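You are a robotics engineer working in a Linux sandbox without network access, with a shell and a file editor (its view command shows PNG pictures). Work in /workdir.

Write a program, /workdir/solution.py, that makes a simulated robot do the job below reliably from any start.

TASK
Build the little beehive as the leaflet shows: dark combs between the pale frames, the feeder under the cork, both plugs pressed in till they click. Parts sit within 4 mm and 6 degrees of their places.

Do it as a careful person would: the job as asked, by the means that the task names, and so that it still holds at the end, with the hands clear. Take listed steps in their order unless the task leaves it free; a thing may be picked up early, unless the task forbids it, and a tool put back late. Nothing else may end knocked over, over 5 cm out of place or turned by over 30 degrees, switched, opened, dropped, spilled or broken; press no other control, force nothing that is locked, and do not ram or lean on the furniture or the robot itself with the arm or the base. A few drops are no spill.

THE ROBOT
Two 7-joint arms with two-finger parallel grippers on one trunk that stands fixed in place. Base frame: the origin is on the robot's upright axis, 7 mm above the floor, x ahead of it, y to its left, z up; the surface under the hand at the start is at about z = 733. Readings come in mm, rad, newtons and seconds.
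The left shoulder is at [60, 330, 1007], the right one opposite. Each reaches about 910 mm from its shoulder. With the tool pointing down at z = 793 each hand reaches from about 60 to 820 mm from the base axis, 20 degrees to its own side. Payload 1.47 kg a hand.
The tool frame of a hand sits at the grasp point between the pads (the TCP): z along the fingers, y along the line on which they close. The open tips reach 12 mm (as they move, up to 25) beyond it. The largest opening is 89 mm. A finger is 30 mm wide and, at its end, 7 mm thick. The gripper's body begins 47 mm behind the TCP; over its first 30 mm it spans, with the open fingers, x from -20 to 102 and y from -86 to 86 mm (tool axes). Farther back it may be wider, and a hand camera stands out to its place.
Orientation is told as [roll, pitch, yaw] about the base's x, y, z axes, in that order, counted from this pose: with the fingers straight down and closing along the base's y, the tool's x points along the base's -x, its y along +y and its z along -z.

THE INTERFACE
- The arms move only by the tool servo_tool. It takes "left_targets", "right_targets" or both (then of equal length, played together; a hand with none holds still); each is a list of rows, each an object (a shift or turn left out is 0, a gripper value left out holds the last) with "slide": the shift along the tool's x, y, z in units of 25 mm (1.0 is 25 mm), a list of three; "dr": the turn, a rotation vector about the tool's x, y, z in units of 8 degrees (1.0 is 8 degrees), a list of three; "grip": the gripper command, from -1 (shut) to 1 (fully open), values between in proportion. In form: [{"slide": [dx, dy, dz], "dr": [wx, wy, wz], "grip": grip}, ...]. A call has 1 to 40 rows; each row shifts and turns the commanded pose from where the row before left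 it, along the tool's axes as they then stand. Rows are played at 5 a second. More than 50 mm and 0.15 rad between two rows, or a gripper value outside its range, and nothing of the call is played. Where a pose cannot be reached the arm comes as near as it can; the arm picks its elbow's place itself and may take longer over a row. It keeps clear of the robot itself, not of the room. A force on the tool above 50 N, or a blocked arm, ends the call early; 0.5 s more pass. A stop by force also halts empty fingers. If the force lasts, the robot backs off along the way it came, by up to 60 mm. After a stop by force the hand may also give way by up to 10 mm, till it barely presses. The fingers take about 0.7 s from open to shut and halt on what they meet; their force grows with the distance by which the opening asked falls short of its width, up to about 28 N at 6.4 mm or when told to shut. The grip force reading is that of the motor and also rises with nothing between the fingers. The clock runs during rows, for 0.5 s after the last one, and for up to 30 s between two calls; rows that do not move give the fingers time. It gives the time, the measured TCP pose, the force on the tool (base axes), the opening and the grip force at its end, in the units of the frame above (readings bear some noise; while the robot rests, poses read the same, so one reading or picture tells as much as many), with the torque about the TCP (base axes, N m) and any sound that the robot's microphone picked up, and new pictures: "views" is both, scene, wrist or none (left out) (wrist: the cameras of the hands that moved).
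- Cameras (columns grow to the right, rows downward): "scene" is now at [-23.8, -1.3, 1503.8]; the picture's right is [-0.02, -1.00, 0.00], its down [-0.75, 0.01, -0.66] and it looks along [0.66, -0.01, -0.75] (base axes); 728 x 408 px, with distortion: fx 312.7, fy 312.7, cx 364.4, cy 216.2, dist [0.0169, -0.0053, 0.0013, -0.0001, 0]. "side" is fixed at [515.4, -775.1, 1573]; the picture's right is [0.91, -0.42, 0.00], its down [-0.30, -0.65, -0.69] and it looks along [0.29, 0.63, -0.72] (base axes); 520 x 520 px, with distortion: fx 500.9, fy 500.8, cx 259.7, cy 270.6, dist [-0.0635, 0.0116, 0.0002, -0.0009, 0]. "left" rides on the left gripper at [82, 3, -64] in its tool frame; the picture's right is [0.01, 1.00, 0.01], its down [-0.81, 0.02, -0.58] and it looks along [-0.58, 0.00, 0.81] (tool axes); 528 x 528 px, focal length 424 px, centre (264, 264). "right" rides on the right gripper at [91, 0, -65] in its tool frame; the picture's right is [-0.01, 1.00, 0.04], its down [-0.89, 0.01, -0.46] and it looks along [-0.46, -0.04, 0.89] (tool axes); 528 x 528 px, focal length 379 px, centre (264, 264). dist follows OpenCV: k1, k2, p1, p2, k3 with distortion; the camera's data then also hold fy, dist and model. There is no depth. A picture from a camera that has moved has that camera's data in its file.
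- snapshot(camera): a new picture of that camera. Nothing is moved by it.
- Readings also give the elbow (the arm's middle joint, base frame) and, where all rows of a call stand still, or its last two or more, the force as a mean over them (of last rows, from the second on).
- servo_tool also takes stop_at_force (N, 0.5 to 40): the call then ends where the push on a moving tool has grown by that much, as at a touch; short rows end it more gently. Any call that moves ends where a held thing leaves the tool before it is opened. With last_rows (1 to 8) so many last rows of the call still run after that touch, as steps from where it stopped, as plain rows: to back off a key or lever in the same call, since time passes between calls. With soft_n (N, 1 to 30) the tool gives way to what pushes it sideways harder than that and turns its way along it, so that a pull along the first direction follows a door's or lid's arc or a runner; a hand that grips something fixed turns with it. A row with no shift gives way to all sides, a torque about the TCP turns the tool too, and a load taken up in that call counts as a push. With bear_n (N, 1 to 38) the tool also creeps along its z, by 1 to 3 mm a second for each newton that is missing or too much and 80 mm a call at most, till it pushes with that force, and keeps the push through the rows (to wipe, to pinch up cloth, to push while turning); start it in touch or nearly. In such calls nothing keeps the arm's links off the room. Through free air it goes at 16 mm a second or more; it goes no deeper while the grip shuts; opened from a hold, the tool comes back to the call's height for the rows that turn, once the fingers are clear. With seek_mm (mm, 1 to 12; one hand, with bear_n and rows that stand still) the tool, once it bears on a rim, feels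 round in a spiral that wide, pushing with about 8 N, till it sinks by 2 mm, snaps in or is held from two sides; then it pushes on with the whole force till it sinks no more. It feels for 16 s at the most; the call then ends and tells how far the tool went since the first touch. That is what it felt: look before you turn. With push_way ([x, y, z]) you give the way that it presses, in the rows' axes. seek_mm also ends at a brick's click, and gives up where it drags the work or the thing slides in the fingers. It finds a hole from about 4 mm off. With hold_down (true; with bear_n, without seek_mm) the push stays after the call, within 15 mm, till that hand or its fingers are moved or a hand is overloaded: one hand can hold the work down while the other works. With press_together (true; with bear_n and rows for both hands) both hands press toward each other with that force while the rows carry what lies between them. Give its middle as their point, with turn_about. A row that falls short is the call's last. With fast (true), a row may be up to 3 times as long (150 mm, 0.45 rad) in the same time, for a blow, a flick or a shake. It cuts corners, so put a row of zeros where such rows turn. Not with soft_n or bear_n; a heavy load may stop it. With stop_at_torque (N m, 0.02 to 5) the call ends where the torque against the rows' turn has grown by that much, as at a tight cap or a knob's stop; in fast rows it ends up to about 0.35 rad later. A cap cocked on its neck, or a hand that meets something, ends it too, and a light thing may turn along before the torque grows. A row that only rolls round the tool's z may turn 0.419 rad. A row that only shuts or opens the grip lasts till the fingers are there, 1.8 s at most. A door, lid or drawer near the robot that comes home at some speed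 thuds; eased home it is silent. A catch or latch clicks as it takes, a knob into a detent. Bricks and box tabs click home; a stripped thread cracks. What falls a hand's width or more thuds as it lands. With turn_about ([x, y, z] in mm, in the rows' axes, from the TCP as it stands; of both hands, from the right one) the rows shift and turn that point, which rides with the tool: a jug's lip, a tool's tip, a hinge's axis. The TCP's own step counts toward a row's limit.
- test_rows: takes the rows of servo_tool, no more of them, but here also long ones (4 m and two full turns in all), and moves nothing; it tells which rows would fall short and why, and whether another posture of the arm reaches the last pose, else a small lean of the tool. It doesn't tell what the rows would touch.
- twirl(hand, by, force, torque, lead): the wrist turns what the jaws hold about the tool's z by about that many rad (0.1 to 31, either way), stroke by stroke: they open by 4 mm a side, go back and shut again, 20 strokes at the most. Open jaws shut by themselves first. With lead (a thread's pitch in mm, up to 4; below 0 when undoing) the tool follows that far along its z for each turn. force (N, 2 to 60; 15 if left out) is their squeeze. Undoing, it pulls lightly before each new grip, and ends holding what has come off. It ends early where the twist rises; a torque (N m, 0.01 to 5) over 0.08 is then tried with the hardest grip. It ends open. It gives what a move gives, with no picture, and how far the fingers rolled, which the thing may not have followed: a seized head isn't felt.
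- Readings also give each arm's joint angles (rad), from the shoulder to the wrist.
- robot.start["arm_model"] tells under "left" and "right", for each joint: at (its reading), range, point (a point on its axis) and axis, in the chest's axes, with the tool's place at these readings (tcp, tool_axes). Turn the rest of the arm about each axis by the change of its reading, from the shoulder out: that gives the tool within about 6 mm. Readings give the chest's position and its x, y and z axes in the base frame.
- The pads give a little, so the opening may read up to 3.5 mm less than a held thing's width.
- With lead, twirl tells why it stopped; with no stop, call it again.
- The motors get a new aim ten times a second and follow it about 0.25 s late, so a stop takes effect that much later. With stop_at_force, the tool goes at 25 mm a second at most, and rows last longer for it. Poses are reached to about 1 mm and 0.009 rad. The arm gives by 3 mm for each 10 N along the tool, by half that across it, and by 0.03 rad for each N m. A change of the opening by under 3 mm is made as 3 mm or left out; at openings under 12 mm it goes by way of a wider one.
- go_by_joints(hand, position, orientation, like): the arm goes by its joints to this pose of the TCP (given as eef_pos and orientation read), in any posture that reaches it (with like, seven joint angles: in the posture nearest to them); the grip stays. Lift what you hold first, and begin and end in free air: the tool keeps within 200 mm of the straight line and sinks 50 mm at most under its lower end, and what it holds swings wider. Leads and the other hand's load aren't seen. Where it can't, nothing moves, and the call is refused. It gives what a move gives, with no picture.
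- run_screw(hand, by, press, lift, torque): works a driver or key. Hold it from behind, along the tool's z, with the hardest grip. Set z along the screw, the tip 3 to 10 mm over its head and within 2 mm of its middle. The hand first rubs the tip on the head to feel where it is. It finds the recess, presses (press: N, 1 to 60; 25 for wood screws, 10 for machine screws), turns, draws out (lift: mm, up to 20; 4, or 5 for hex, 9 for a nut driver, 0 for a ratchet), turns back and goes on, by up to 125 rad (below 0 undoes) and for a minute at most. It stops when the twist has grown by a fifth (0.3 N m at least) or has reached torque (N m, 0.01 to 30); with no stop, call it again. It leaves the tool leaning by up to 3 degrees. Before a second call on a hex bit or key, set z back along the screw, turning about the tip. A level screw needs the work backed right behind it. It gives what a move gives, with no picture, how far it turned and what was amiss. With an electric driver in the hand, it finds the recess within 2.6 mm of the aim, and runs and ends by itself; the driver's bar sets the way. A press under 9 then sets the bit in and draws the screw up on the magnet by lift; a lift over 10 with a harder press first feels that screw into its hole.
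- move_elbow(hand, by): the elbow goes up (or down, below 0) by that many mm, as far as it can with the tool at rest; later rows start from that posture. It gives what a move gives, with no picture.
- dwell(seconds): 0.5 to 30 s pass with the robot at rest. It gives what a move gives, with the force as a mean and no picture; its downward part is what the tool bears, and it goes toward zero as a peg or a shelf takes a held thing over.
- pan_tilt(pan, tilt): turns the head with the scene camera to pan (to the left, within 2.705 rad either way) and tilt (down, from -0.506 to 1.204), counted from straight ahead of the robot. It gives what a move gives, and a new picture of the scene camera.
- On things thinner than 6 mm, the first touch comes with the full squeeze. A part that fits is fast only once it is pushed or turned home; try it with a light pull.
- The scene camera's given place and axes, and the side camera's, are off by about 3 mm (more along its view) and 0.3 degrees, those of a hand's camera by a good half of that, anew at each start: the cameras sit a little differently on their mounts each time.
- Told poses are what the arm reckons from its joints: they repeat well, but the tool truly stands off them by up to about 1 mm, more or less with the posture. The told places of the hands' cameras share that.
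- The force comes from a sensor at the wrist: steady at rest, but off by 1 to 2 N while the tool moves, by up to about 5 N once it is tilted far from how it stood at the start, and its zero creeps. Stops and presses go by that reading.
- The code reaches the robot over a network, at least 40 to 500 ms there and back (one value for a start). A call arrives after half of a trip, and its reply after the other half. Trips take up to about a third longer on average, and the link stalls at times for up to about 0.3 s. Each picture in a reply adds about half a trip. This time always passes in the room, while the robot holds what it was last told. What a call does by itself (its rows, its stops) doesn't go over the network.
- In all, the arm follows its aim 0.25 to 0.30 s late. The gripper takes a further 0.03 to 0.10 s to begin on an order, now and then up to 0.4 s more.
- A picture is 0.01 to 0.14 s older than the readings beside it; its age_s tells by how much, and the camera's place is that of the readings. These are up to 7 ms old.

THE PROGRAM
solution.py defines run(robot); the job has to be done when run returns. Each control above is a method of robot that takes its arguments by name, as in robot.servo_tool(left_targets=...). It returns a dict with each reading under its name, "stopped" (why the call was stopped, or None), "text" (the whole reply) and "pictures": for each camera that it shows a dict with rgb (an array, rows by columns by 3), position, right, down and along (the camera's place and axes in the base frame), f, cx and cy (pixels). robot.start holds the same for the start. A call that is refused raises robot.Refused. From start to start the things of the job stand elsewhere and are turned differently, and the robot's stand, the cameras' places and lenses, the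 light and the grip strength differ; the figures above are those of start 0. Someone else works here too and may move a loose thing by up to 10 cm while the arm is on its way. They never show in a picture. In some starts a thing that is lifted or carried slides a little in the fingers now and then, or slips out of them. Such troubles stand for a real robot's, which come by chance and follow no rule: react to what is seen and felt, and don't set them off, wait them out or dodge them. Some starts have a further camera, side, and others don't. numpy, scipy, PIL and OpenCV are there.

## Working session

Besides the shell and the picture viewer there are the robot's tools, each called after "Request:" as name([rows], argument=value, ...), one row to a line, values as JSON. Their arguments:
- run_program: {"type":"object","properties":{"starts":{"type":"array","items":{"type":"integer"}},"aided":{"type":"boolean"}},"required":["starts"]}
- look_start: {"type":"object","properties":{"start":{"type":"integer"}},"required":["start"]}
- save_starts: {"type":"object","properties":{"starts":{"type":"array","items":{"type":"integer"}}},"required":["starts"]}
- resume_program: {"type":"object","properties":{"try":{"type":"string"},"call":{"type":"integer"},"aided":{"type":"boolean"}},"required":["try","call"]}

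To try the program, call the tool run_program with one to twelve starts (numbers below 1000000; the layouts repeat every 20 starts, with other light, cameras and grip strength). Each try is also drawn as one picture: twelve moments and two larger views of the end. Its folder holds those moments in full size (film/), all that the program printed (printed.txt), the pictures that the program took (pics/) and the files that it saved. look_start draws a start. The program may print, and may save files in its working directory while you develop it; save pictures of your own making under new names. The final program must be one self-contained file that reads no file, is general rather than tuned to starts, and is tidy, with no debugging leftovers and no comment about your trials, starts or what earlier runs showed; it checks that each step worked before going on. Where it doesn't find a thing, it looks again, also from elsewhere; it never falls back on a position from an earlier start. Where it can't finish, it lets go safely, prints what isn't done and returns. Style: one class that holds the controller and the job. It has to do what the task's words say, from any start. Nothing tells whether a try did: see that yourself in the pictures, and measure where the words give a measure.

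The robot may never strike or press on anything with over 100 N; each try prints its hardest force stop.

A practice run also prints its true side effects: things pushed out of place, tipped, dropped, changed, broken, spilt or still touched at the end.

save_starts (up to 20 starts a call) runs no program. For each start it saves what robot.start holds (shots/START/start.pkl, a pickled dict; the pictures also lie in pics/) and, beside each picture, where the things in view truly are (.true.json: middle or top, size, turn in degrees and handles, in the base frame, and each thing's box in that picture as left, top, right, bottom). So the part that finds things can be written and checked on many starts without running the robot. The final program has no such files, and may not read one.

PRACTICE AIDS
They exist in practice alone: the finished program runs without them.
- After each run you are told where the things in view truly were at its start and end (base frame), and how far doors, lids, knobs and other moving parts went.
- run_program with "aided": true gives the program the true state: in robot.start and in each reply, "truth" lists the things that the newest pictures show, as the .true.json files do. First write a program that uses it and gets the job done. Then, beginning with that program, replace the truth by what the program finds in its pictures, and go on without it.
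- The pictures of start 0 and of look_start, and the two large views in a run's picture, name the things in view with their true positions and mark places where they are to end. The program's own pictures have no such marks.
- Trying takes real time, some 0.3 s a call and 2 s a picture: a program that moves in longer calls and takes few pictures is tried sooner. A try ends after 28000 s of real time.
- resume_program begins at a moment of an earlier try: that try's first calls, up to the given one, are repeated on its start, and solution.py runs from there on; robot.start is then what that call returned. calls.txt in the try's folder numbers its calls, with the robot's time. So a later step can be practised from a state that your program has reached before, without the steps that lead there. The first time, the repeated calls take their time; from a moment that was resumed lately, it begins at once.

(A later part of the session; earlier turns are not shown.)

```bash
cd /workdir && wc -l src/* dev/*.py && cat src/10_geometry.py src/20_arm.py src/25_solids.py
```

```text
    91 src/10_geometry.py
    81 src/20_arm.py
    44 src/25_solids.py
   147 src/30_parts.py
    68 src/35_grips.py
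   196 src/40_vision.py
    35 src/50_builder.py
   240 src/55_seeing.py
   132 src/60_moving.py
    91 src/65_planning.py
    98 src/70_handling.py
    81 src/80_job.py
   114 dev/L.py
    91 dev/lib0.py
    39 dev/meas.py
     7 dev/mkstock.py
    12 dev/mont.py
    19 dev/ov.py
     8 dev/show.py
   188 dev/survey_prog.py
    15 dev/t.py
    55 dev/trace.py
    80 dev/vis0.py
  1932 total
"""Builds the little beehive: floor, body, entrance slide, frames, feeder, crown board, plugs, roof.

Parts are found by fitting edge models to the pictures of the hand cameras. Lengths are in mm, angles
in rad, and poses are 4 x 4 matrices in the base frame unless a name says otherwise.
"""
import functools
import itertools
from types import SimpleNamespace

import cv2
import numpy as np
from scipy import fft
from scipy.spatial.transform import Rotation

HANDS = ("left", "right")
DEG = np.pi / 180


# ---------------------------------------------------------------- poses

def shift(x=0.0, y=0.0, z=0.0):
    pose = np.eye(4)
    pose[:3, 3] = x, y, z
    return pose


def turn(x=0.0, y=0.0, z=0.0):
    """The turn by a rotation vector."""
    pose = np.eye(4)
    pose[:3, :3] = cv2.Rodrigues(np.array([x, y, z], float))[0]
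    return pose


def twist(six):
    return shift(*six[:3]) @ turn(*six[3:6])


def flat(x, y, z, yaw=0.0):
    return shift(x, y, z) @ turn(z=yaw)


def inverse(pose):
    result = np.eye(4)
    result[:3, :3] = pose[:3, :3].T
    result[:3, 3] = -pose[:3, :3].T @ pose[:3, 3]
    return result


def apply(pose, points):
    return np.asarray(points, float) @ pose[:3, :3].T + pose[:3, 3]


def rotvec(pose):
    return Rotation.from_matrix(pose[:3, :3]).as_rotvec()


def yaw_of(pose):
    return np.arctan2(pose[1, 0] - pose[0, 1], pose[0, 0] + pose[1, 1])


def tilt_of(pose):
    return np.arccos(np.clip(pose[2, 2], -1, 1))


def wrap(angle):
    return (angle + np.pi) % (2 * np.pi) - np.pi


def norm(vectors):
    return np.linalg.norm(vectors, axis=-1)


def apart(first, second):
    """Distance and angle between two poses."""
    return norm(first[:3, 3] - second[:3, 3]), norm(rotvec(inverse(first) @ second))


def between(first, second, share):
    pose = first @ turn(*share * rotvec(inverse(first) @ second))
    pose[:3, 3] += share * (second[:3, 3] - first[:3, 3])
    return pose


TOOL_DOWN = np.diag([-1.0, 1.0, -1.0, 1.0])


def pointing(heading, lean=0.0):
    """Tool axes with the camera on the side of `heading` and the fingers leaning out that way."""
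    return turn(z=heading + np.pi) @ turn(y=lean) @ TOOL_DOWN


# ---------------------------------------------------------------- arms

def spin(axis, angles):
    """Rotation matrices about y (axis 1) or z (axis 2)."""
    i, j = (axis + 1) % 3, (axis + 2) % 3
    result = np.zeros(np.shape(angles) + (3, 3))
    result[..., axis, axis] = 1
    result[..., i, i] = result[..., j, j] = np.cos(angles)
    result[..., j, i] = np.sin(angles)
    result[..., i, j] = -np.sin(angles)
    return result


def make_arm(model, chest):
    """The links of an arm, whose joints turn about z and y in turn when all of them read zero."""
    pose, points, signs = np.eye(4), [], []
    for at, point, axis in zip(model["at"], np.array(model["point"]), np.array(model["axis"])):
        points.append(apply(pose, point))
        signs.append(np.sign(np.sum(pose[:3, :3] @ axis)))
        pose = pose @ shift(*point) @ turn(*-at * axis / norm(axis)) @ shift(*-point)
    in_plane = np.array([1.0, 0.0, 1.0])
    return SimpleNamespace(
        shoulder=points[0] + chest, signs=np.array(signs), limits=np.array(model["range"]),
        upper=(points[3] - points[0]) * in_plane, fore=(points[4] - points[3]) * in_plane,
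        hand=(apply(pose, model["tcp"]) - points[4]) * in_plane,
        tool=np.round(pose[:3, :3] @ np.array(model["tool_axes"]).T))


def forward(arm, joints):
    """For rows of joint angles: the tool poses, and the middles of balls that cover the arm."""
    angles = np.atleast_2d(joints) * arm.signs
    frames = list(itertools.accumulate((spin(2 - k % 2, angles[:, k]) for k in range(7)), np.matmul))
    elbow = arm.shoulder + frames[2] @ arm.upper
    bend = elbow + frames[3] @ (arm.fore * [1, 0, 0.2])
    wrist = elbow + frames[3] @ arm.fore
    tools = np.tile(np.eye(4), (len(angles), 1, 1))
    tools[:, :3, :3] = frames[6] @ arm.tool
    tools[:, :3, 3] = wrist + frames[5] @ arm.hand
    balls = [(arm.shoulder + elbow) / 2, elbow] + [bend + (wrist - bend) * k / 4 for k in range(5)]
    balls += [wrist + frames[5] @ [0, side, 0] for side in (-30, 30)]
    balls += [wrist + frames[5] @ (arm.hand * [1, 0, k]) for k in (0, 0.2, 0.4)]
    return tools, np.stack(balls, axis=1)


ARM_BALLS = np.array([70, 75, 60, 52, 52, 55, 52, 50, 50, 52, 48, 48.0])


def postures(arm, tool, margin=0.1):
    """The joint angles that reach a tool pose, with a cost for each, the easiest first."""
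    q7 = np.tile(np.arange(-3.0, 3.0, 0.025), 2)
    branch = np.repeat([1, -1], len(q7) // 2)
    frame6 = tool[:3, :3] @ arm.tool.T @ spin(2, -q7)
    reach = tool[:3, 3] - frame6 @ arm.hand - arm.shoulder
    upper, fore = norm(arm.upper), norm(arm.fore)
    cosine = (norm(reach) ** 2 - upper ** 2 - fore ** 2) / (2 * upper * fore)
    bend = np.arccos(np.clip(cosine, -1, 1))
    q4 = bend + np.arctan2(arm.upper[0], arm.upper[2]) - np.arctan2(arm.fore[0], arm.fore[2])
    in4 = spin(1, -q4) @ arm.upper + arm.fore
    in6 = np.einsum("nij,ni->nj", frame6, reach)
    ratio = in4[:, 2] / np.hypot(in6[:, 0], in6[:, 2])
    q6 = branch * np.arccos(np.clip(ratio, -1, 1)) - np.arctan2(in6[:, 0], in6[:, 2])
    in5 = np.einsum("nij,nj->ni", spin(1, q6), in6)
    q5 = np.arctan2(0, in4[:, 0]) - np.arctan2(in5[:, 1], in5[:, 0])
    frame3 = frame6 @ spin(1, -q6) @ spin(2, -q5) @ spin(1, -q4)
    q1 = np.arctan2(frame3[:, 1, 2], frame3[:, 0, 2])
    q2 = np.arccos(np.clip(frame3[:, 2, 2], -1, 1))
    q3 = np.arctan2(frame3[:, 2, 1], -frame3[:, 2, 0])
    back = np.abs(q3) > np.pi / 2
    q1, q2, q3 = q1 + np.pi * back, np.where(back, -q2, q2), q3 + np.pi * back
    joints = wrap(np.stack([q1, q2, q3, q4, q5, q6, q7], axis=1)) * arm.signs
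    room = np.minimum(joints - arm.limits[:, 0], arm.limits[:, 1] - joints).min(axis=1)
    swivel = np.arcsin(frame3[:, 2, 1])
    level = np.cross([0, 0, 1], reach)
    elbow_up = np.sum(frame3[:, :, 1] * level, axis=1) / norm(level)
    cost = (swivel ** 2 + 2 * (1 - elbow_up) + 0.25 * joints[:, 4] ** 2 + 0.15 * joints[:, 2] ** 2
            + 12 * np.maximum(0.45 - room, 0) ** 2 + 6 * np.maximum(0.7 - bend, 0) ** 2)
    good = np.flatnonzero((bend > 2 * margin) & (np.abs(ratio) < 1) & (room > margin) & (elbow_up > 0.2))
    order = good[np.argsort(cost[good])]
    return joints[order], cost[order]



# ---------------------------------------------------------------- solids made of boxes

def unhidden(eye, points, solids):
    """Which points the eye sees past the solids, each a pose and its boxes."""
    def crossed(start, rays, boxes):
        ends = (boxes[:, :, :, None] - start[:, None]) / (rays.T + 1e-9)
        enter, leave = ends.min(axis=1).max(axis=1), ends.max(axis=1).min(axis=1)
        return ((enter < leave) & (enter < 1) & (leave > 0)).any(axis=0)

    seen = np.ones(len(points), bool)
    for pose, boxes in solids:
        back = np.linalg.inv(pose)
        start, rays = apply(back, eye), (points - eye) @ back[:3, :3].T
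        near = seen & crossed(start, rays, bounds(boxes)[None])
        if near.any():
            seen[near] = ~crossed(start, rays[near], boxes + [[0.3], [-0.3]])
    return seen


def bounds(boxes):
    return np.array([boxes[:, 0].min(axis=0), boxes[:, 1].max(axis=0)])


def separation(poses, boxes, other_pose, other_boxes):
    """For each of a solid's poses, at least how far it stays from another solid (below zero: overlap)."""
    relative = inverse(other_pose) @ np.reshape(poses, (-1, 4, 4))
    own = relative[:, :3, :3].transpose(0, 2, 1)
    crossed = np.cross(own[:, :, None], np.eye(3)).reshape(-1, 9, 3) + 1e-9
    axes = np.hstack([own, np.broadcast_to(np.eye(3), own.shape), crossed / norm(crossed)[..., None]])
    axes = axes.transpose(0, 2, 1)
    middles = (boxes.mean(axis=1) @ own + relative[:, None, :3, 3]) @ axes
    radii = (boxes[:, 1] - boxes[:, 0]) / 2 @ np.abs(own @ axes)
    other_middles = other_boxes.mean(axis=1) @ axes
    other_radii = (other_boxes[:, 1] - other_boxes[:, 0]) / 2 @ np.abs(axes)
    gaps = np.abs(middles[:, :, None] - other_middles[:, None]) - radii[:, :, None] - other_radii[:, None]
    return gaps.max(axis=3).min(axis=(1, 2))


def distance(points, pose, boxes):
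    """How far points lie outside a solid."""
    local = apply(inverse(pose), points)[..., None, :]
    return norm(local - np.clip(local, boxes[:, 0], boxes[:, 1])).min(axis=-1)
```

```bash
cd /workdir && cat src/30_parts.py src/35_grips.py
```

```text
# ---------------------------------------------------------------- shapes
# Each shape has its origin in the middle of its underside. The hive's front is at -y.
# The sizes are nominal: the kit's own scale is measured.

def blocks(x, y, z, mirror=""):
    """Boxes (low and high corner) from three ranges; one number stands for a range about zero."""
    box = np.array([(-span, span) if np.isscalar(span) else span for span in (x, y, z)], float).T
    signs = itertools.product((1, -1)[:1 + ("x" in mirror)], (1, -1)[:1 + ("y" in mirror)], (1,))
    return [np.sort(box * sign, axis=0) for sign in signs]


def line(start, end, step=8.0):
    """Pieces of an edge: rows of a middle and a vector along the piece."""
    start, span = np.array(start, float), np.subtract(end, start)
    count = max(2, round(norm(span) / step))
    return [np.r_[start + span * (k + 0.5) / count, span / count] for k in range(count)]


def circle(x, z, radius, count=24):
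    angles = np.arange(count) * 2 * np.pi / count
    piece = np.pi * radius / count
    return [np.array([x + radius * c, radius * s, z, -piece * s, piece * c, 0])
            for c, s in zip(np.cos(angles), np.sin(angles))]


def outline(boxes, step=8.0):
    """The pieces of the edges that a solid made of these boxes has."""
    solid, pieces = np.array(boxes), {}
    for box, axis, sides in itertools.product(solid, range(3), itertools.product((0, 1), repeat=2)):
        across = [(axis + 1) % 3, (axis + 2) % 3]
        ends = box.copy()
        ends[:, across] = box[sides, across]
        around = np.zeros((4, 1, 3))
        around[:, 0, across] = list(itertools.product((-0.2, 0.2), repeat=2))
        for piece in line(*ends, step) if norm(ends[1] - ends[0]) > 4 else ():
            probes = piece[:3] + around
            if ((probes > solid[:, 0]) & (probes < solid[:, 1])).all(axis=2).any(axis=1).sum() % 2:
                pieces[(axis,) + tuple(np.round(piece[:3] / np.where(piece[3:], 2.5, 0.5)))] = piece
    return list(pieces.values())


def shape(boxes, marks=(), step=8.0, symmetry=1):
    """A solid of boxes, with further edges marked on it."""
    return SimpleNamespace(boxes=np.array(boxes), edges=np.array(outline(boxes, step) + list(marks)),
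                           profile=(), symmetry=symmetry)


def turned(*profile):
    """A round solid, from the radius and height of its profile's corners."""
    boxes = [box for (wide, bottom), (narrow, top) in zip(profile, profile[1:]) if top > bottom + 3
             for angle in np.radians([15, 35, 55, 75])
             for box in blocks(*min(wide, narrow) * np.array([np.cos(angle), np.sin(angle)]), (bottom, top))]
    return SimpleNamespace(boxes=np.array(boxes), edges=np.zeros((0, 6)),
                           profile=np.array([(0, 0), *profile, (0, profile[-1][1])]), symmetry=0)


def resized(form, scale):
    return SimpleNamespace(boxes=form.boxes * scale, edges=form.edges * scale,
                           profile=np.multiply(form.profile, scale), symmetry=form.symmetry)


def edges_from(form, eye):
    """The pieces of a shape's edges and outlines that face an eye, which is given in the shape's axes."""
    edges = [form.edges]
    for before, here, after in zip(form.profile, form.profile[1:], form.profile[2:]):
        ring = np.array(circle(0, here[1], here[0], 32))
        sight = np.c_[ring[:, :2] @ eye[:2] / here[0], np.full(len(ring), eye[2])] - here
        normals = np.array([here - before, after - here])[:, ::-1] * [1, -1]
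        edges.append(ring[(sight @ normals.T > 0).any(axis=1)])
        if here[0] == after[0] < norm(eye[:2]):
            for side in (-1, 1):
                around = turn(z=np.arctan2(eye[1], eye[0]) + side * np.arccos(here[0] / norm(eye[:2])))
                edges.append(line(*apply(around, np.insert([here, after], 1, 0, axis=1)), 1.5))
    edges = np.vstack(edges)
    return edges[unhidden(eye, edges[:, :3], [(np.eye(4), form.boxes)])]


FLOOR_TOP, CLEAT_X, CLEAT_TOP, SEAT_Y = 19.5, 100.0, 29.6, 15.0
RIM_TOP, LEDGE_TOP, REBATE_TOP, WALL_X, WALL_Y = 118.2, 112.2, 102.0, 111.8, 73.2
SLOT_PITCH, RACK_PITCH, FRAME_TOP, LUG = 34.3, 45.43, 99.0, 9.0
RAIL_TOP, GROOVE_Y, GUIDE_TOP, SLIDE_TOP = 105.4, -83.05, 29.5, 56.8
CROWN_TOP, BATTEN_X, BATTEN_TOP, CORK_X = 5.1, 44.5, 18.9, 86.4
PLUG_STEM, CORK_STEM = 12.3, 7.1
ROOF_TOP, HANDLE_TOP, ROOF_SKIRT = 44.5, 67.0, 12.0
RACK_SEATS = [shift((k - 2.5) * RACK_PITCH, 0, RAIL_TOP + LUG - FRAME_TOP) for k in range(6)]


def make_shapes():
    teeth = [box for k in range(4) for box in
             blocks((k * SLOT_PITCH - 6, k * SLOT_PITCH + 6), (67.1, 74), (100, 112), "xy")]
    body = (blocks(117.8, (73.1, 79.4), (100, RIM_TOP), "y") + blocks(117.8, (67.1, 79.4), (9, REBATE_TOP), "y")
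            + blocks((111.7, 117.8), 79.4, (100, RIM_TOP), "x") + blocks((105.8, 117.8), 79.4, (0, LEDGE_TOP), "x")
            + blocks(110, (67.1, 79.4), (0, 12)) + blocks((20, 110), (-79.4, -67.1), (0, 12), "x")
            + blocks((30.7, 36.7), (-86.9, -79), (0, GUIDE_TOP), "x")
            + blocks((24.5, 36.7), (-89.6, -86.7), (0, 26.7), "x") + teeth)
    bar = blocks(9.5, 72.2, (FRAME_TOP - LUG, FRAME_TOP))
    frame = bar + blocks(8, (53.9, 59.1), (0, 95), "y") + blocks(8, 59.1, (0, 6)) + blocks(5, 55, (3, 95))
    lugs = [piece for y in (-59, 59) for piece in line((-9.5, y, FRAME_TOP), (9.5, y, FRAME_TOP), 4)]
    rack = (blocks(140.5, 79, (0, 5)) + blocks(138.4, (64.8, 77), (89, 103.5), "y")
            + blocks((122.8, 138.4), (64.8, 77), (0, 100), "xy"))
    return dict(
        floor=shape(blocks(117.0, 93.7, (0, FLOOR_TOP)) + blocks((95.3, 104.7), (-50, 80), (10, 27.3), "x")),
        body=shape(body),
        slide=shape(blocks(29.75, 3, (0, SLIDE_TOP)), step=4, symmetry=2),
        pale=shape(frame, step=5, symmetry=2),
        dark=shape(frame, lugs, step=5, symmetry=2),
        feeder=shape(bar + blocks(13, 59, (0, 88)), lugs, step=5, symmetry=2),
        crown=shape(blocks(110.8, 72.4, (0, CROWN_TOP)) + blocks((38.7, 50.2), 49.1, (1, BATTEN_TOP), "x"),
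                    circle(0, CROWN_TOP, 6.7) + circle(CORK_X, CROWN_TOP, 12.1)),
        plug=turned((5.2, 0), (6.4, 1.5), (6.4, PLUG_STEM), (10.9, PLUG_STEM), (10.9, 23), (9.7, 24.6)),
        cork=turned((10.8, 0), (11.9, 1.5), (11.9, CORK_STEM), (17, CORK_STEM), (17, 16.3), (15.4, 18.5)),
        roof=shape(blocks(128, 89.3, (40, ROOF_TOP)) + blocks(127, 88.2, (0, 42))
                   + blocks(42.3, 8.5, (42, 65.4)), symmetry=2),
        rack=shape(rack, symmetry=2),
        full_rack=shape(rack + [box + seat[:3, 3] for seat in RACK_SEATS for box in bar], symmetry=2),
        leaflet=shape(blocks((0, 340), 212, (-60, 2)), step=100),
        holder=shape(blocks((-124.3, 43.6), 21.4, (0, 13.2)), circle(-99, 13.2, 12.5), step=5))


SHAPES = make_shapes()


def tip_of(gap):
    """How far the finger tips reach beyond the TCP."""
    return np.interp(gap, [0, 20, 40, 60, 89], [24.1, 24.9, 23.7, 20.7, 12.1])


def finger_boxes(gap):
    tip, side = tip_of(gap), gap / 2
    return np.array(blocks(15.5, (side, side + 7), (tip - 40, tip - 2.5), "y")
                    + blocks(13, (side, side + 7), (tip - 5, tip), "y")
                    + blocks(8.5, (side, side + 14.5), (tip - 45, tip - 9.5), "y")
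                    + blocks(13, (side - 2, side + 20), (tip - 58, tip - 40), "y"))


def gripper_boxes(gap, camera):
    return np.array([*finger_boxes(gap), *blocks(15, 55 + 0.37 * gap, (-75, -36)), *blocks(21, 55, (-80, -45)),
                     *blocks(38, 55, (-190, -75)), *blocks((-52, 0), 18, (-115, -67)),
                     *blocks((0, camera[0]), 8, (-140, camera[2] - 10)), camera + [[-18, -24, -36], [30, 24, 10]]])


# Tests on the two colour contrasts: red against green, and yellow against blue.
TINTS = dict(slide=lambda red, yellow: (red < -0.12) & (yellow < 0.05),
             feeder=lambda red, yellow: (red < -0.15) & (yellow > -0.25),
             plug=lambda red, yellow: red - 0.5 * yellow > 0.6)


# ---------------------------------------------------------------- the leaflet's steps, and how to hold each part

def slot(number):
    return shift((number - 2.5) * SLOT_PITCH, 0, REBATE_TOP + LUG - FRAME_TOP)


# In the leaflet's order: each part with the part that takes it, and its place there.
STEPS = {
    "body": ("floor", shift(0, SEAT_Y, FLOOR_TOP)),
    "slide": ("body", shift(0, GROOVE_Y, 0)),
    "pale 1": ("body", slot(0)),
    "dark 1": ("body", slot(1)),
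    "dark 2": ("body", slot(2)),
    "dark 3": ("body", slot(3)),
    "pale 2": ("body", slot(4)),
    "feeder": ("body", slot(5)),
    "crown": ("body", shift(0, 0, LEDGE_TOP)),
    "plug": ("crown", shift(0, 0, CROWN_TOP - PLUG_STEM)),
    "cork": ("crown", shift(CORK_X, 0, CROWN_TOP - CORK_STEM)),
    "roof": ("body", shift(0, 0, RIM_TOP - ROOF_SKIRT)),
}
FRAMES = ("pale", "dark", "feeder")

# How far a part comes straight up to be free, and how far over its seat it meets the tight fit.
RISE = dict(floor=45, body=55, slide=60, crown=40, plug=50, cork=50, roof=50, **dict.fromkeys(FRAMES, 125))
ENTRY = dict(body=CLEAT_TOP - FLOOR_TOP, slide=GUIDE_TOP, crown=RIM_TOP - LEDGE_TOP, plug=PLUG_STEM, cork=CORK_STEM,
             roof=ROOF_SKIRT, **dict.fromkeys(FRAMES, RIM_TOP - REBATE_TOP))


def pinch(point, heading, lean, depth, width, play, cost=0.0):
    """A grip on what ends at `point` on top, the fingers reaching `depth` below it and opening by `play`."""
    tool = pointing(heading * DEG, lean * DEG)
    corner = 4 + 9 * np.cos(lean * DEG) + 11.5 * abs(np.sin(lean * DEG))
    tool = shift(*point) @ shift(z=corner - depth) @ tool @ shift(z=13 - tip_of(width))
    return SimpleNamespace(tool=tool, width=width, opening=width + play, cost=cost + (lean / 45) ** 2 + (lean < 0))


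def grips_for(kind, s):
    """The ways to hold an upright part of a kit of scale s."""
    leans = (0, 15, 25, 35, 45, 55, -12)
    if kind == "floor":
        return [pinch((side * CLEAT_X * s, SEAT_Y * s, CLEAT_TOP * s), heading, lean, 8.3 * s, 10 * s, 24)
                for side in (-1, 1) for heading in (-90, 90) for lean in leans]
    if kind == "body":
        walls = [((x, side * WALL_Y * s), heading, abs(x) / 12)
                 for side in (-1, 1) for heading in (0, 180) for x in (0, -25, 25)]
        walls += [((side * WALL_X * s, 0), heading, 2.5) for side in (-1, 1) for heading in (-90, 90)]
        return [pinch((*place, RIM_TOP * s), heading, lean, min(38, 52 - lean / 2), 12.2 * s, 22, cost)
                for place, heading, cost in walls for lean in leans]
    if kind == "slide":
        return [pinch((0, side * (16.5 - 2.2 * s), SLIDE_TOP * s), 90 * side, -12, 21 * s, 59.5 * s, 12, side / 2)
                for side in (-1, 1)]
    if kind in FRAMES:
        return [pinch((0, 0, FRAME_TOP * s), heading, lean, 7.8, 19 * s, 14, abs(lean) / 8)
                for heading in (-90, 90) for lean in (0, 6, 12, 20, 30)]
    if kind == "crown":
        return [pinch((side * BATTEN_X * s, y, BATTEN_TOP * s), heading, lean, 12 * s, 11.5 * s, 22, abs(y) / 15)
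                for side in (-1, 1) for y in (0, -30, 30) for heading in (-90, 90) for lean in leans]
    if kind == "roof":
        return ([pinch((x, 0, HANDLE_TOP * s), heading, lean, 20 * s, 17.6 * s, 22, abs(x) / 8)
                 for x in (0, -20, 20) for heading in (0, 180) for lean in leans]
                + [pinch((0, 0, HANDLE_TOP * s), heading, lean, 19 * s, 86 * s, 89 - 86 * s, 3)
                   for heading in (-90, 90) for lean in leans if 86 * s < 86.5])
    radius, top = SHAPES[kind].profile.max(axis=0) * s
    return [pinch((0, 0, top), heading, lean, top - ENTRY[kind] * s - 1.8, 2 * radius, 13, lean / 6)
            for heading in range(0, 360, 15) for lean in (0, 20, 35, 50)]
```

```bash
cd /workdir && cat src/50_builder.py src/60_moving.py src/65_planning.py
```

```text
# ---------------------------------------------------------------- the controller and the job

class HiveBuilder:
    def __init__(self, robot):
        self.robot = robot
        self.reading = robot.start
        self.arms = {hand: make_arm(robot.start["arm_model"][hand], np.array(robot.start["chest position"]))
                     for hand in HANDS}
        self.mounts = {hand: shift(88, 0, -65) @ turn(y=-0.55) @ turn(z=np.pi / 2) for hand in HANDS}
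        self.mount_errors = {hand: np.eye(4) for hand in HANDS}
        self.table, self.scale = 740.0, 0.965
        self.parts = {}
        self.table_edge = None
        self.built = ["floor"]
        self.held = None
        self.busy = "right"
        self.clicked = False

    # ------------------------------------------------------------ readings

    def tool(self, hand):
        pose = shift(*self.reading[hand + "_eef_pos"])
        pose[:3, :3] = Rotation.from_euler("xyz", self.reading[hand + "_orientation"]).as_matrix()
        return pose @ TOOL_DOWN

    def joints(self, hand):
        return np.array(self.reading[hand + "_joint angles"])

    def gap(self, hand):
        return self.reading[hand + "_finger_gap"]

    def force(self, hand):
        return np.array(self.reading[hand + "_ft_force"])

    # ------------------------------------------------------------ keeping clear

    def room(self, poses, boxes, skip=()):
        """For each pose of a solid, how far it stays from the things on the table, up to 50 mm."""
        room = np.full(len(poses), 50.0)
        for other in self.others(*skip):
            near = separation(poses, bounds(boxes)[None], other.pose, bounds(other.form.boxes)[None]) < room
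            if near.any():
                room[near] = np.minimum(room[near], separation(poses[near], boxes, other.pose, other.form.boxes))
        return room

    def clearance(self, hand, joints, gap, skip=(), load=None):
        """For rows of joint angles, how far the arm, its gripper and its load stay from everything."""
        tools, balls = forward(self.arms[hand], joints)
        skip = (*skip, load.part) if load else skip
        fixed = np.array([[(170, -2000, 0), (2000, 2000, self.table)], [(-200, -230, 0), (125, 230, 1700)]])
        solids = [(other.pose, bounds(other.form.boxes)[None]) for other in self.others(*skip)] + [(np.eye(4), fixed)]
        rooms = [np.min(distance(balls, *solid) - ARM_BALLS, axis=1) for solid in solids]
        moving = [(tools, gripper_boxes(gap, self.mounts[hand][:3, 3]))]
        for poses, boxes in moving + ([(tools @ load.pose, load.part.form.boxes)] if load else []):
            rooms += [self.room(poses, boxes, skip), separation(poses, boxes, np.eye(4), fixed)]
        return np.min(rooms, axis=0)

    def routes(self, hand, goal):
        """Yields ways through joint space to a posture that keep clear, the shortest first."""
        arm, start = self.arms[hand], self.joints(hand)

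        def raised(joints):
            tool = forward(arm, joints)[0][0]
            inward = (arm.shoulder - tool[:3, 3])[:2]
            found = [[], [joints - [0, 0.2, 0, 0, 0, 0.2, 0]]]
            for back, up in ((0, 70), (20, 140), (60, 110), (120, 170), (60, 240)):
                options, costs = postures(arm, shift(*inward * back / norm(inward), up) @ tool)
                if len(options):
                    found.append([options[np.argmin(norm(options - joints) + 0.2 * costs)]])
            return found

        def keeps_clear(stops):
            path = np.vstack([np.linspace(a, b, 3 + int(np.abs(b - a).max() / 0.035)) for a, b in zip(stops, stops[1:])])
            places = forward(arm, path)[0][:, :3, 3]
            room = self.clearance(hand, path, self.gap(hand), load=self.held)
            needed = [min(room[end] - 2, 0.6 * room[end]) + 0.1 * norm(places - places[end]) for end in (0, -1)]
            return np.all(room >= np.minimum(np.min(needed, axis=0), 28))

        ways = []
        for first, last in itertools.product(raised(start), raised(goal)):
            middle = (([start] + first)[-1] + (last + [goal])[0]) / 2
            folded = np.r_[middle[0], 0.1, 0, 1.55, 0, 1.45, middle[6]]
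            ways += [np.array([start, *first, *via, *last, goal]) for via in ([], [(middle + folded) / 2], [folded])]
        ways.sort(key=lambda stops: np.sum(norm(np.diff(stops, axis=0) * [1.5, 2, 1, 1, 0.7, 0.7, 0.3]) + 0.15))
        return (stops[1:] for stops in ways if keeps_clear(stops))

    def stance(self, hand, tool, gap, rise, skip=(), margin=3.0):
        """The posture from which a hand can come straight down to a pose, with its cost; None if there is none."""
        low, costs = postures(self.arms[hand], tool)
        high, high_costs = postures(self.arms[hand], shift(z=rise) @ tool) if len(low) else ((), ())
        if not len(high):
            return None
        totals = (costs[:, None] + high_costs) / 2 + np.sum((low[:, None] - high)[..., ::2] ** 2, axis=2)
        i, j = np.unravel_index(totals.argmin(), totals.shape)
        room = self.clearance(hand, [low[i], high[j]], gap, skip).min()
        if room < margin:
            return None
        return SimpleNamespace(joints=high[j], cost=totals[i, j] + 3 / (1 + room - margin))

    # ------------------------------------------------------------ moving

    def command(self, control, **arguments):
        self.reading = control(**arguments)
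        self.clicked |= "click" in self.reading["text"]
        if self.held and self.gap(self.held.hand) < 0.55 * self.held.width:
            lost, self.held = self.held.part, None
            raise RuntimeError(f"the {lost.name} slipped out of the fingers")
        return self.reading["stopped"]

    def glide(self, hand, target, step=20.0, **options):
        """Moves the tool on a straight line, by `step` mm a row. Gives why it stopped early, if it did."""
        start = self.tool(hand)
        length, angle = apart(start, target)
        count = int(np.ceil(max(length / step, angle / min(0.1, 0.015 * step), 0.1)))
        poses = [between(start, target, share) for share in np.linspace(0, 1, count + 1)]
        changes = [inverse(here) @ there for here, there in zip(poses, poses[1:])]
        rows = [dict(slide=(change[:3, 3] / 25).tolist(), dr=(rotvec(change) / (8 * DEG)).tolist())
                for change in changes]
        for first in range(0, count, 40):
            stopped = self.command(self.robot.servo_tool, **{hand + "_targets": rows[first:first + 40]}, **options)
            if stopped:
                return stopped
        return None

    def reach(self, hand, target, step=20.0, **options):
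        """Glides through free air and makes up for what the arm falls short."""
        for _ in range(3):
            if self.glide(hand, target, step, **options):
                raise RuntimeError("the hand met something on its way")
            length, angle = apart(self.tool(hand), target)
            if length < 0.3 and angle < 0.0025:
                return
        if length > 3 or angle > 0.03:
            raise RuntimeError("the arm fell short of its aim")

    def set_gap(self, hand, gap):
        grip = float(np.clip(gap / 44.5 - 1, -1, 1))
        self.command(self.robot.servo_tool, **{hand + "_targets": [dict(grip=grip)] * 2})

    def travel(self, hand, goal, gap=None):
        """Takes an arm to a posture, after parking the other one."""
        if self.busy not in (None, hand):
            self.park(self.busy)
        self.busy = hand
        if gap is not None:
            self.set_gap(hand, gap)
        for attempt in range(6):
            stops = next(itertools.islice(self.routes(hand, goal), attempt ** 2, None), ())
            try:
                for joints in stops:
                    tool = forward(self.arms[hand], joints)[0][0]
                    angles = Rotation.from_matrix((tool @ TOOL_DOWN)[:3, :3]).as_euler("xyz")
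                    if self.command(self.robot.go_by_joints, hand=hand, position=tool[:3, 3].tolist(),
                                    orientation=angles.tolist(), like=joints.tolist()):
                        raise RuntimeError("the arm was stopped on its way")
            except self.robot.Refused:
                continue
            if len(stops):
                return
        raise RuntimeError("the arm found no free way")

    def park(self, hand):
        side = 1 if hand == "left" else -1
        self.travel(hand, postures(self.arms[hand], shift(250, side * 600, 1100) @ pointing(side * 50 * DEG))[0][0])
        self.busy = None

    # ------------------------------------------------------------ choosing grips and places

    def seat(self, part):
        base, place = STEPS[part.name]
        return self.parts[base].pose @ self.sized(place)

    def grips(self, part):
        return [(hand, grip) for grip in grips_for(part.kind, self.scale) for hand in HANDS
                if separation(grip.tool, gripper_boxes(grip.opening, self.mounts[hand][:3, 3]),
                              np.eye(4), part.form.boxes)[0] > 0]

    def picks(self, part, pose, grips):
        """The ways to take a part from a pose, the best first."""
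        stances = [(hand, grip, self.stance(hand, pose @ grip.tool, grip.opening, RISE[part.kind], [part], 1.0))
                   for hand, grip in grips]
        return sorted((SimpleNamespace(hand=hand, grip=grip, joints=stance.joints, cost=stance.cost + grip.cost)
                       for hand, grip, stance in stances if stance), key=lambda pick: pick.cost)

    def put(self, part, hand, grip, goal):
        """The best way to set a part on a goal, in any of the turns in which it looks the same; or None."""
        stances = []
        for yaw in np.linspace(0, 2 * np.pi, part.form.symmetry or 12, endpoint=False):
            stance = self.stance(hand, goal @ turn(z=yaw) @ grip.tool, grip.width, RISE[part.kind], [part], -2.5)
            if stance:
                stances.append(SimpleNamespace(yaw=yaw, **vars(stance)))
        return min(stances, key=lambda stance: stance.cost, default=None)

    def free_places(self, part, poses, margin):
        """Those of some poses in which a part lies on the table, clear of all else."""
        box = bounds(part.form.boxes)
        corners = np.array([(*corner, 1) for corner in itertools.product(*box.T)])
        poses = poses[self.inland(corners @ poses.transpose(0, 2, 1)).min(axis=1) > 25]
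        return poses[self.room(poses, box[None], [part]) > margin]

    def plan(self, part):
        """How to take a part, and where to set it down for a new grip if it can't go straight to its seat."""
        grips, seat = self.grips(part), self.seat(part)
        picks = self.picks(part, part.pose, grips)
        if not picks:
            raise RuntimeError(f"no hand can take the {part.name}")
        direct = [(pick.cost + pick.grip.cost + put.cost, pick) for pick in picks[:30]
                  if (put := self.put(part, pick.hand, pick.grip, seat))]
        cost, best = min(direct, key=lambda item: item[0], default=(np.inf, None))
        choice = best, None
        if cost > picks[0].cost + 5:
            finals = sorted(((put.cost, hand, grip) for hand, grip in grips
                             if grip.cost < 2 and (put := self.put(part, hand, grip, seat))),
                            key=lambda item: item[0] + 2 * item[2].cost)[:6]
            spots = np.array([flat(x, y, self.table, yaw * DEG) for x in range(340, 640, 30)
                              for y in range(-540, 541, 45) for yaw in range(0, 360, 30)])
            spots = self.free_places(part, spots, 35)
            spots = spots[np.argsort(norm(spots[:, :2, 3] - part.pose[:2, 3]) + norm(spots[:, :2, 3] - seat[:2, 3]))]
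            for pick, spot in itertools.product(picks[:3], spots[:100]):
                put = pick.cost + 4 < cost and self.put(part, pick.hand, pick.grip, spot)
                for final_cost, *final in finals if put and pick.cost + put.cost + 4 < cost else ():
                    for again in self.picks(part, spot, [final]):
                        total = pick.cost + put.cost + again.cost + again.grip.cost + final_cost + 4
                        if total < cost:
                            cost, choice = total, (pick, spot)
        if choice[0] is None:
            raise RuntimeError(f"no way was found to bring the {part.name} to the hive")
        return choice

    def way_to_site(self):
        """Poses through which the floor can slide to where both hands work at ease; none if it lies there."""
        floor = self.parts["floor"]
        box = bounds(floor.form.boxes)[None]

        def unease(poses):
            middles = (poses @ self.sized(STEPS["body"][1]))[:, :2, 3]
            stretch = np.max([norm(middles - arm.shoulder[:2]) for arm in self.arms.values()], axis=0)
            crowding = 50 - self.room(poses, box + [[0, 0, 0], [0, 0, 150]], [floor])
            return (np.maximum(stretch - 530, 0) + np.maximum(430 - middles[:, 0], 0) + crowding ** 2 / 15
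                    + 0.1 * norm(poses[:, :2, 3] - floor.pose[:2, 3]))

        here = unease(floor.pose[None])[0]
        sites = np.array([flat(x, y, self.table, yaw_of(floor.pose))
                          for x in range(360, 660, 15) for y in range(-150, 151, 15)])
        sites = self.free_places(floor, sites, 10)
        least = min(10, self.room(floor.pose[None], box, [floor])[0] - 0.5)
        for cost, site in sorted(zip(unease(sites), sites), key=lambda item: item[0]):
            if cost > here - 45:
                break
            middle = between(floor.pose, site, 0.5)
            for far, angle in [(0, 0), *itertools.product((30, 60), np.arange(8) * np.pi / 4)]:
                stops = [floor.pose, shift(far * np.cos(angle), far * np.sin(angle)) @ middle, site]
                path = [between(a, b, share) for a, b in zip(stops, stops[1:]) for share in np.linspace(0, 1, 12)]
                if self.room(np.array(path), box, [floor]).min() > least:
                    return stops[1:]
        return []
```

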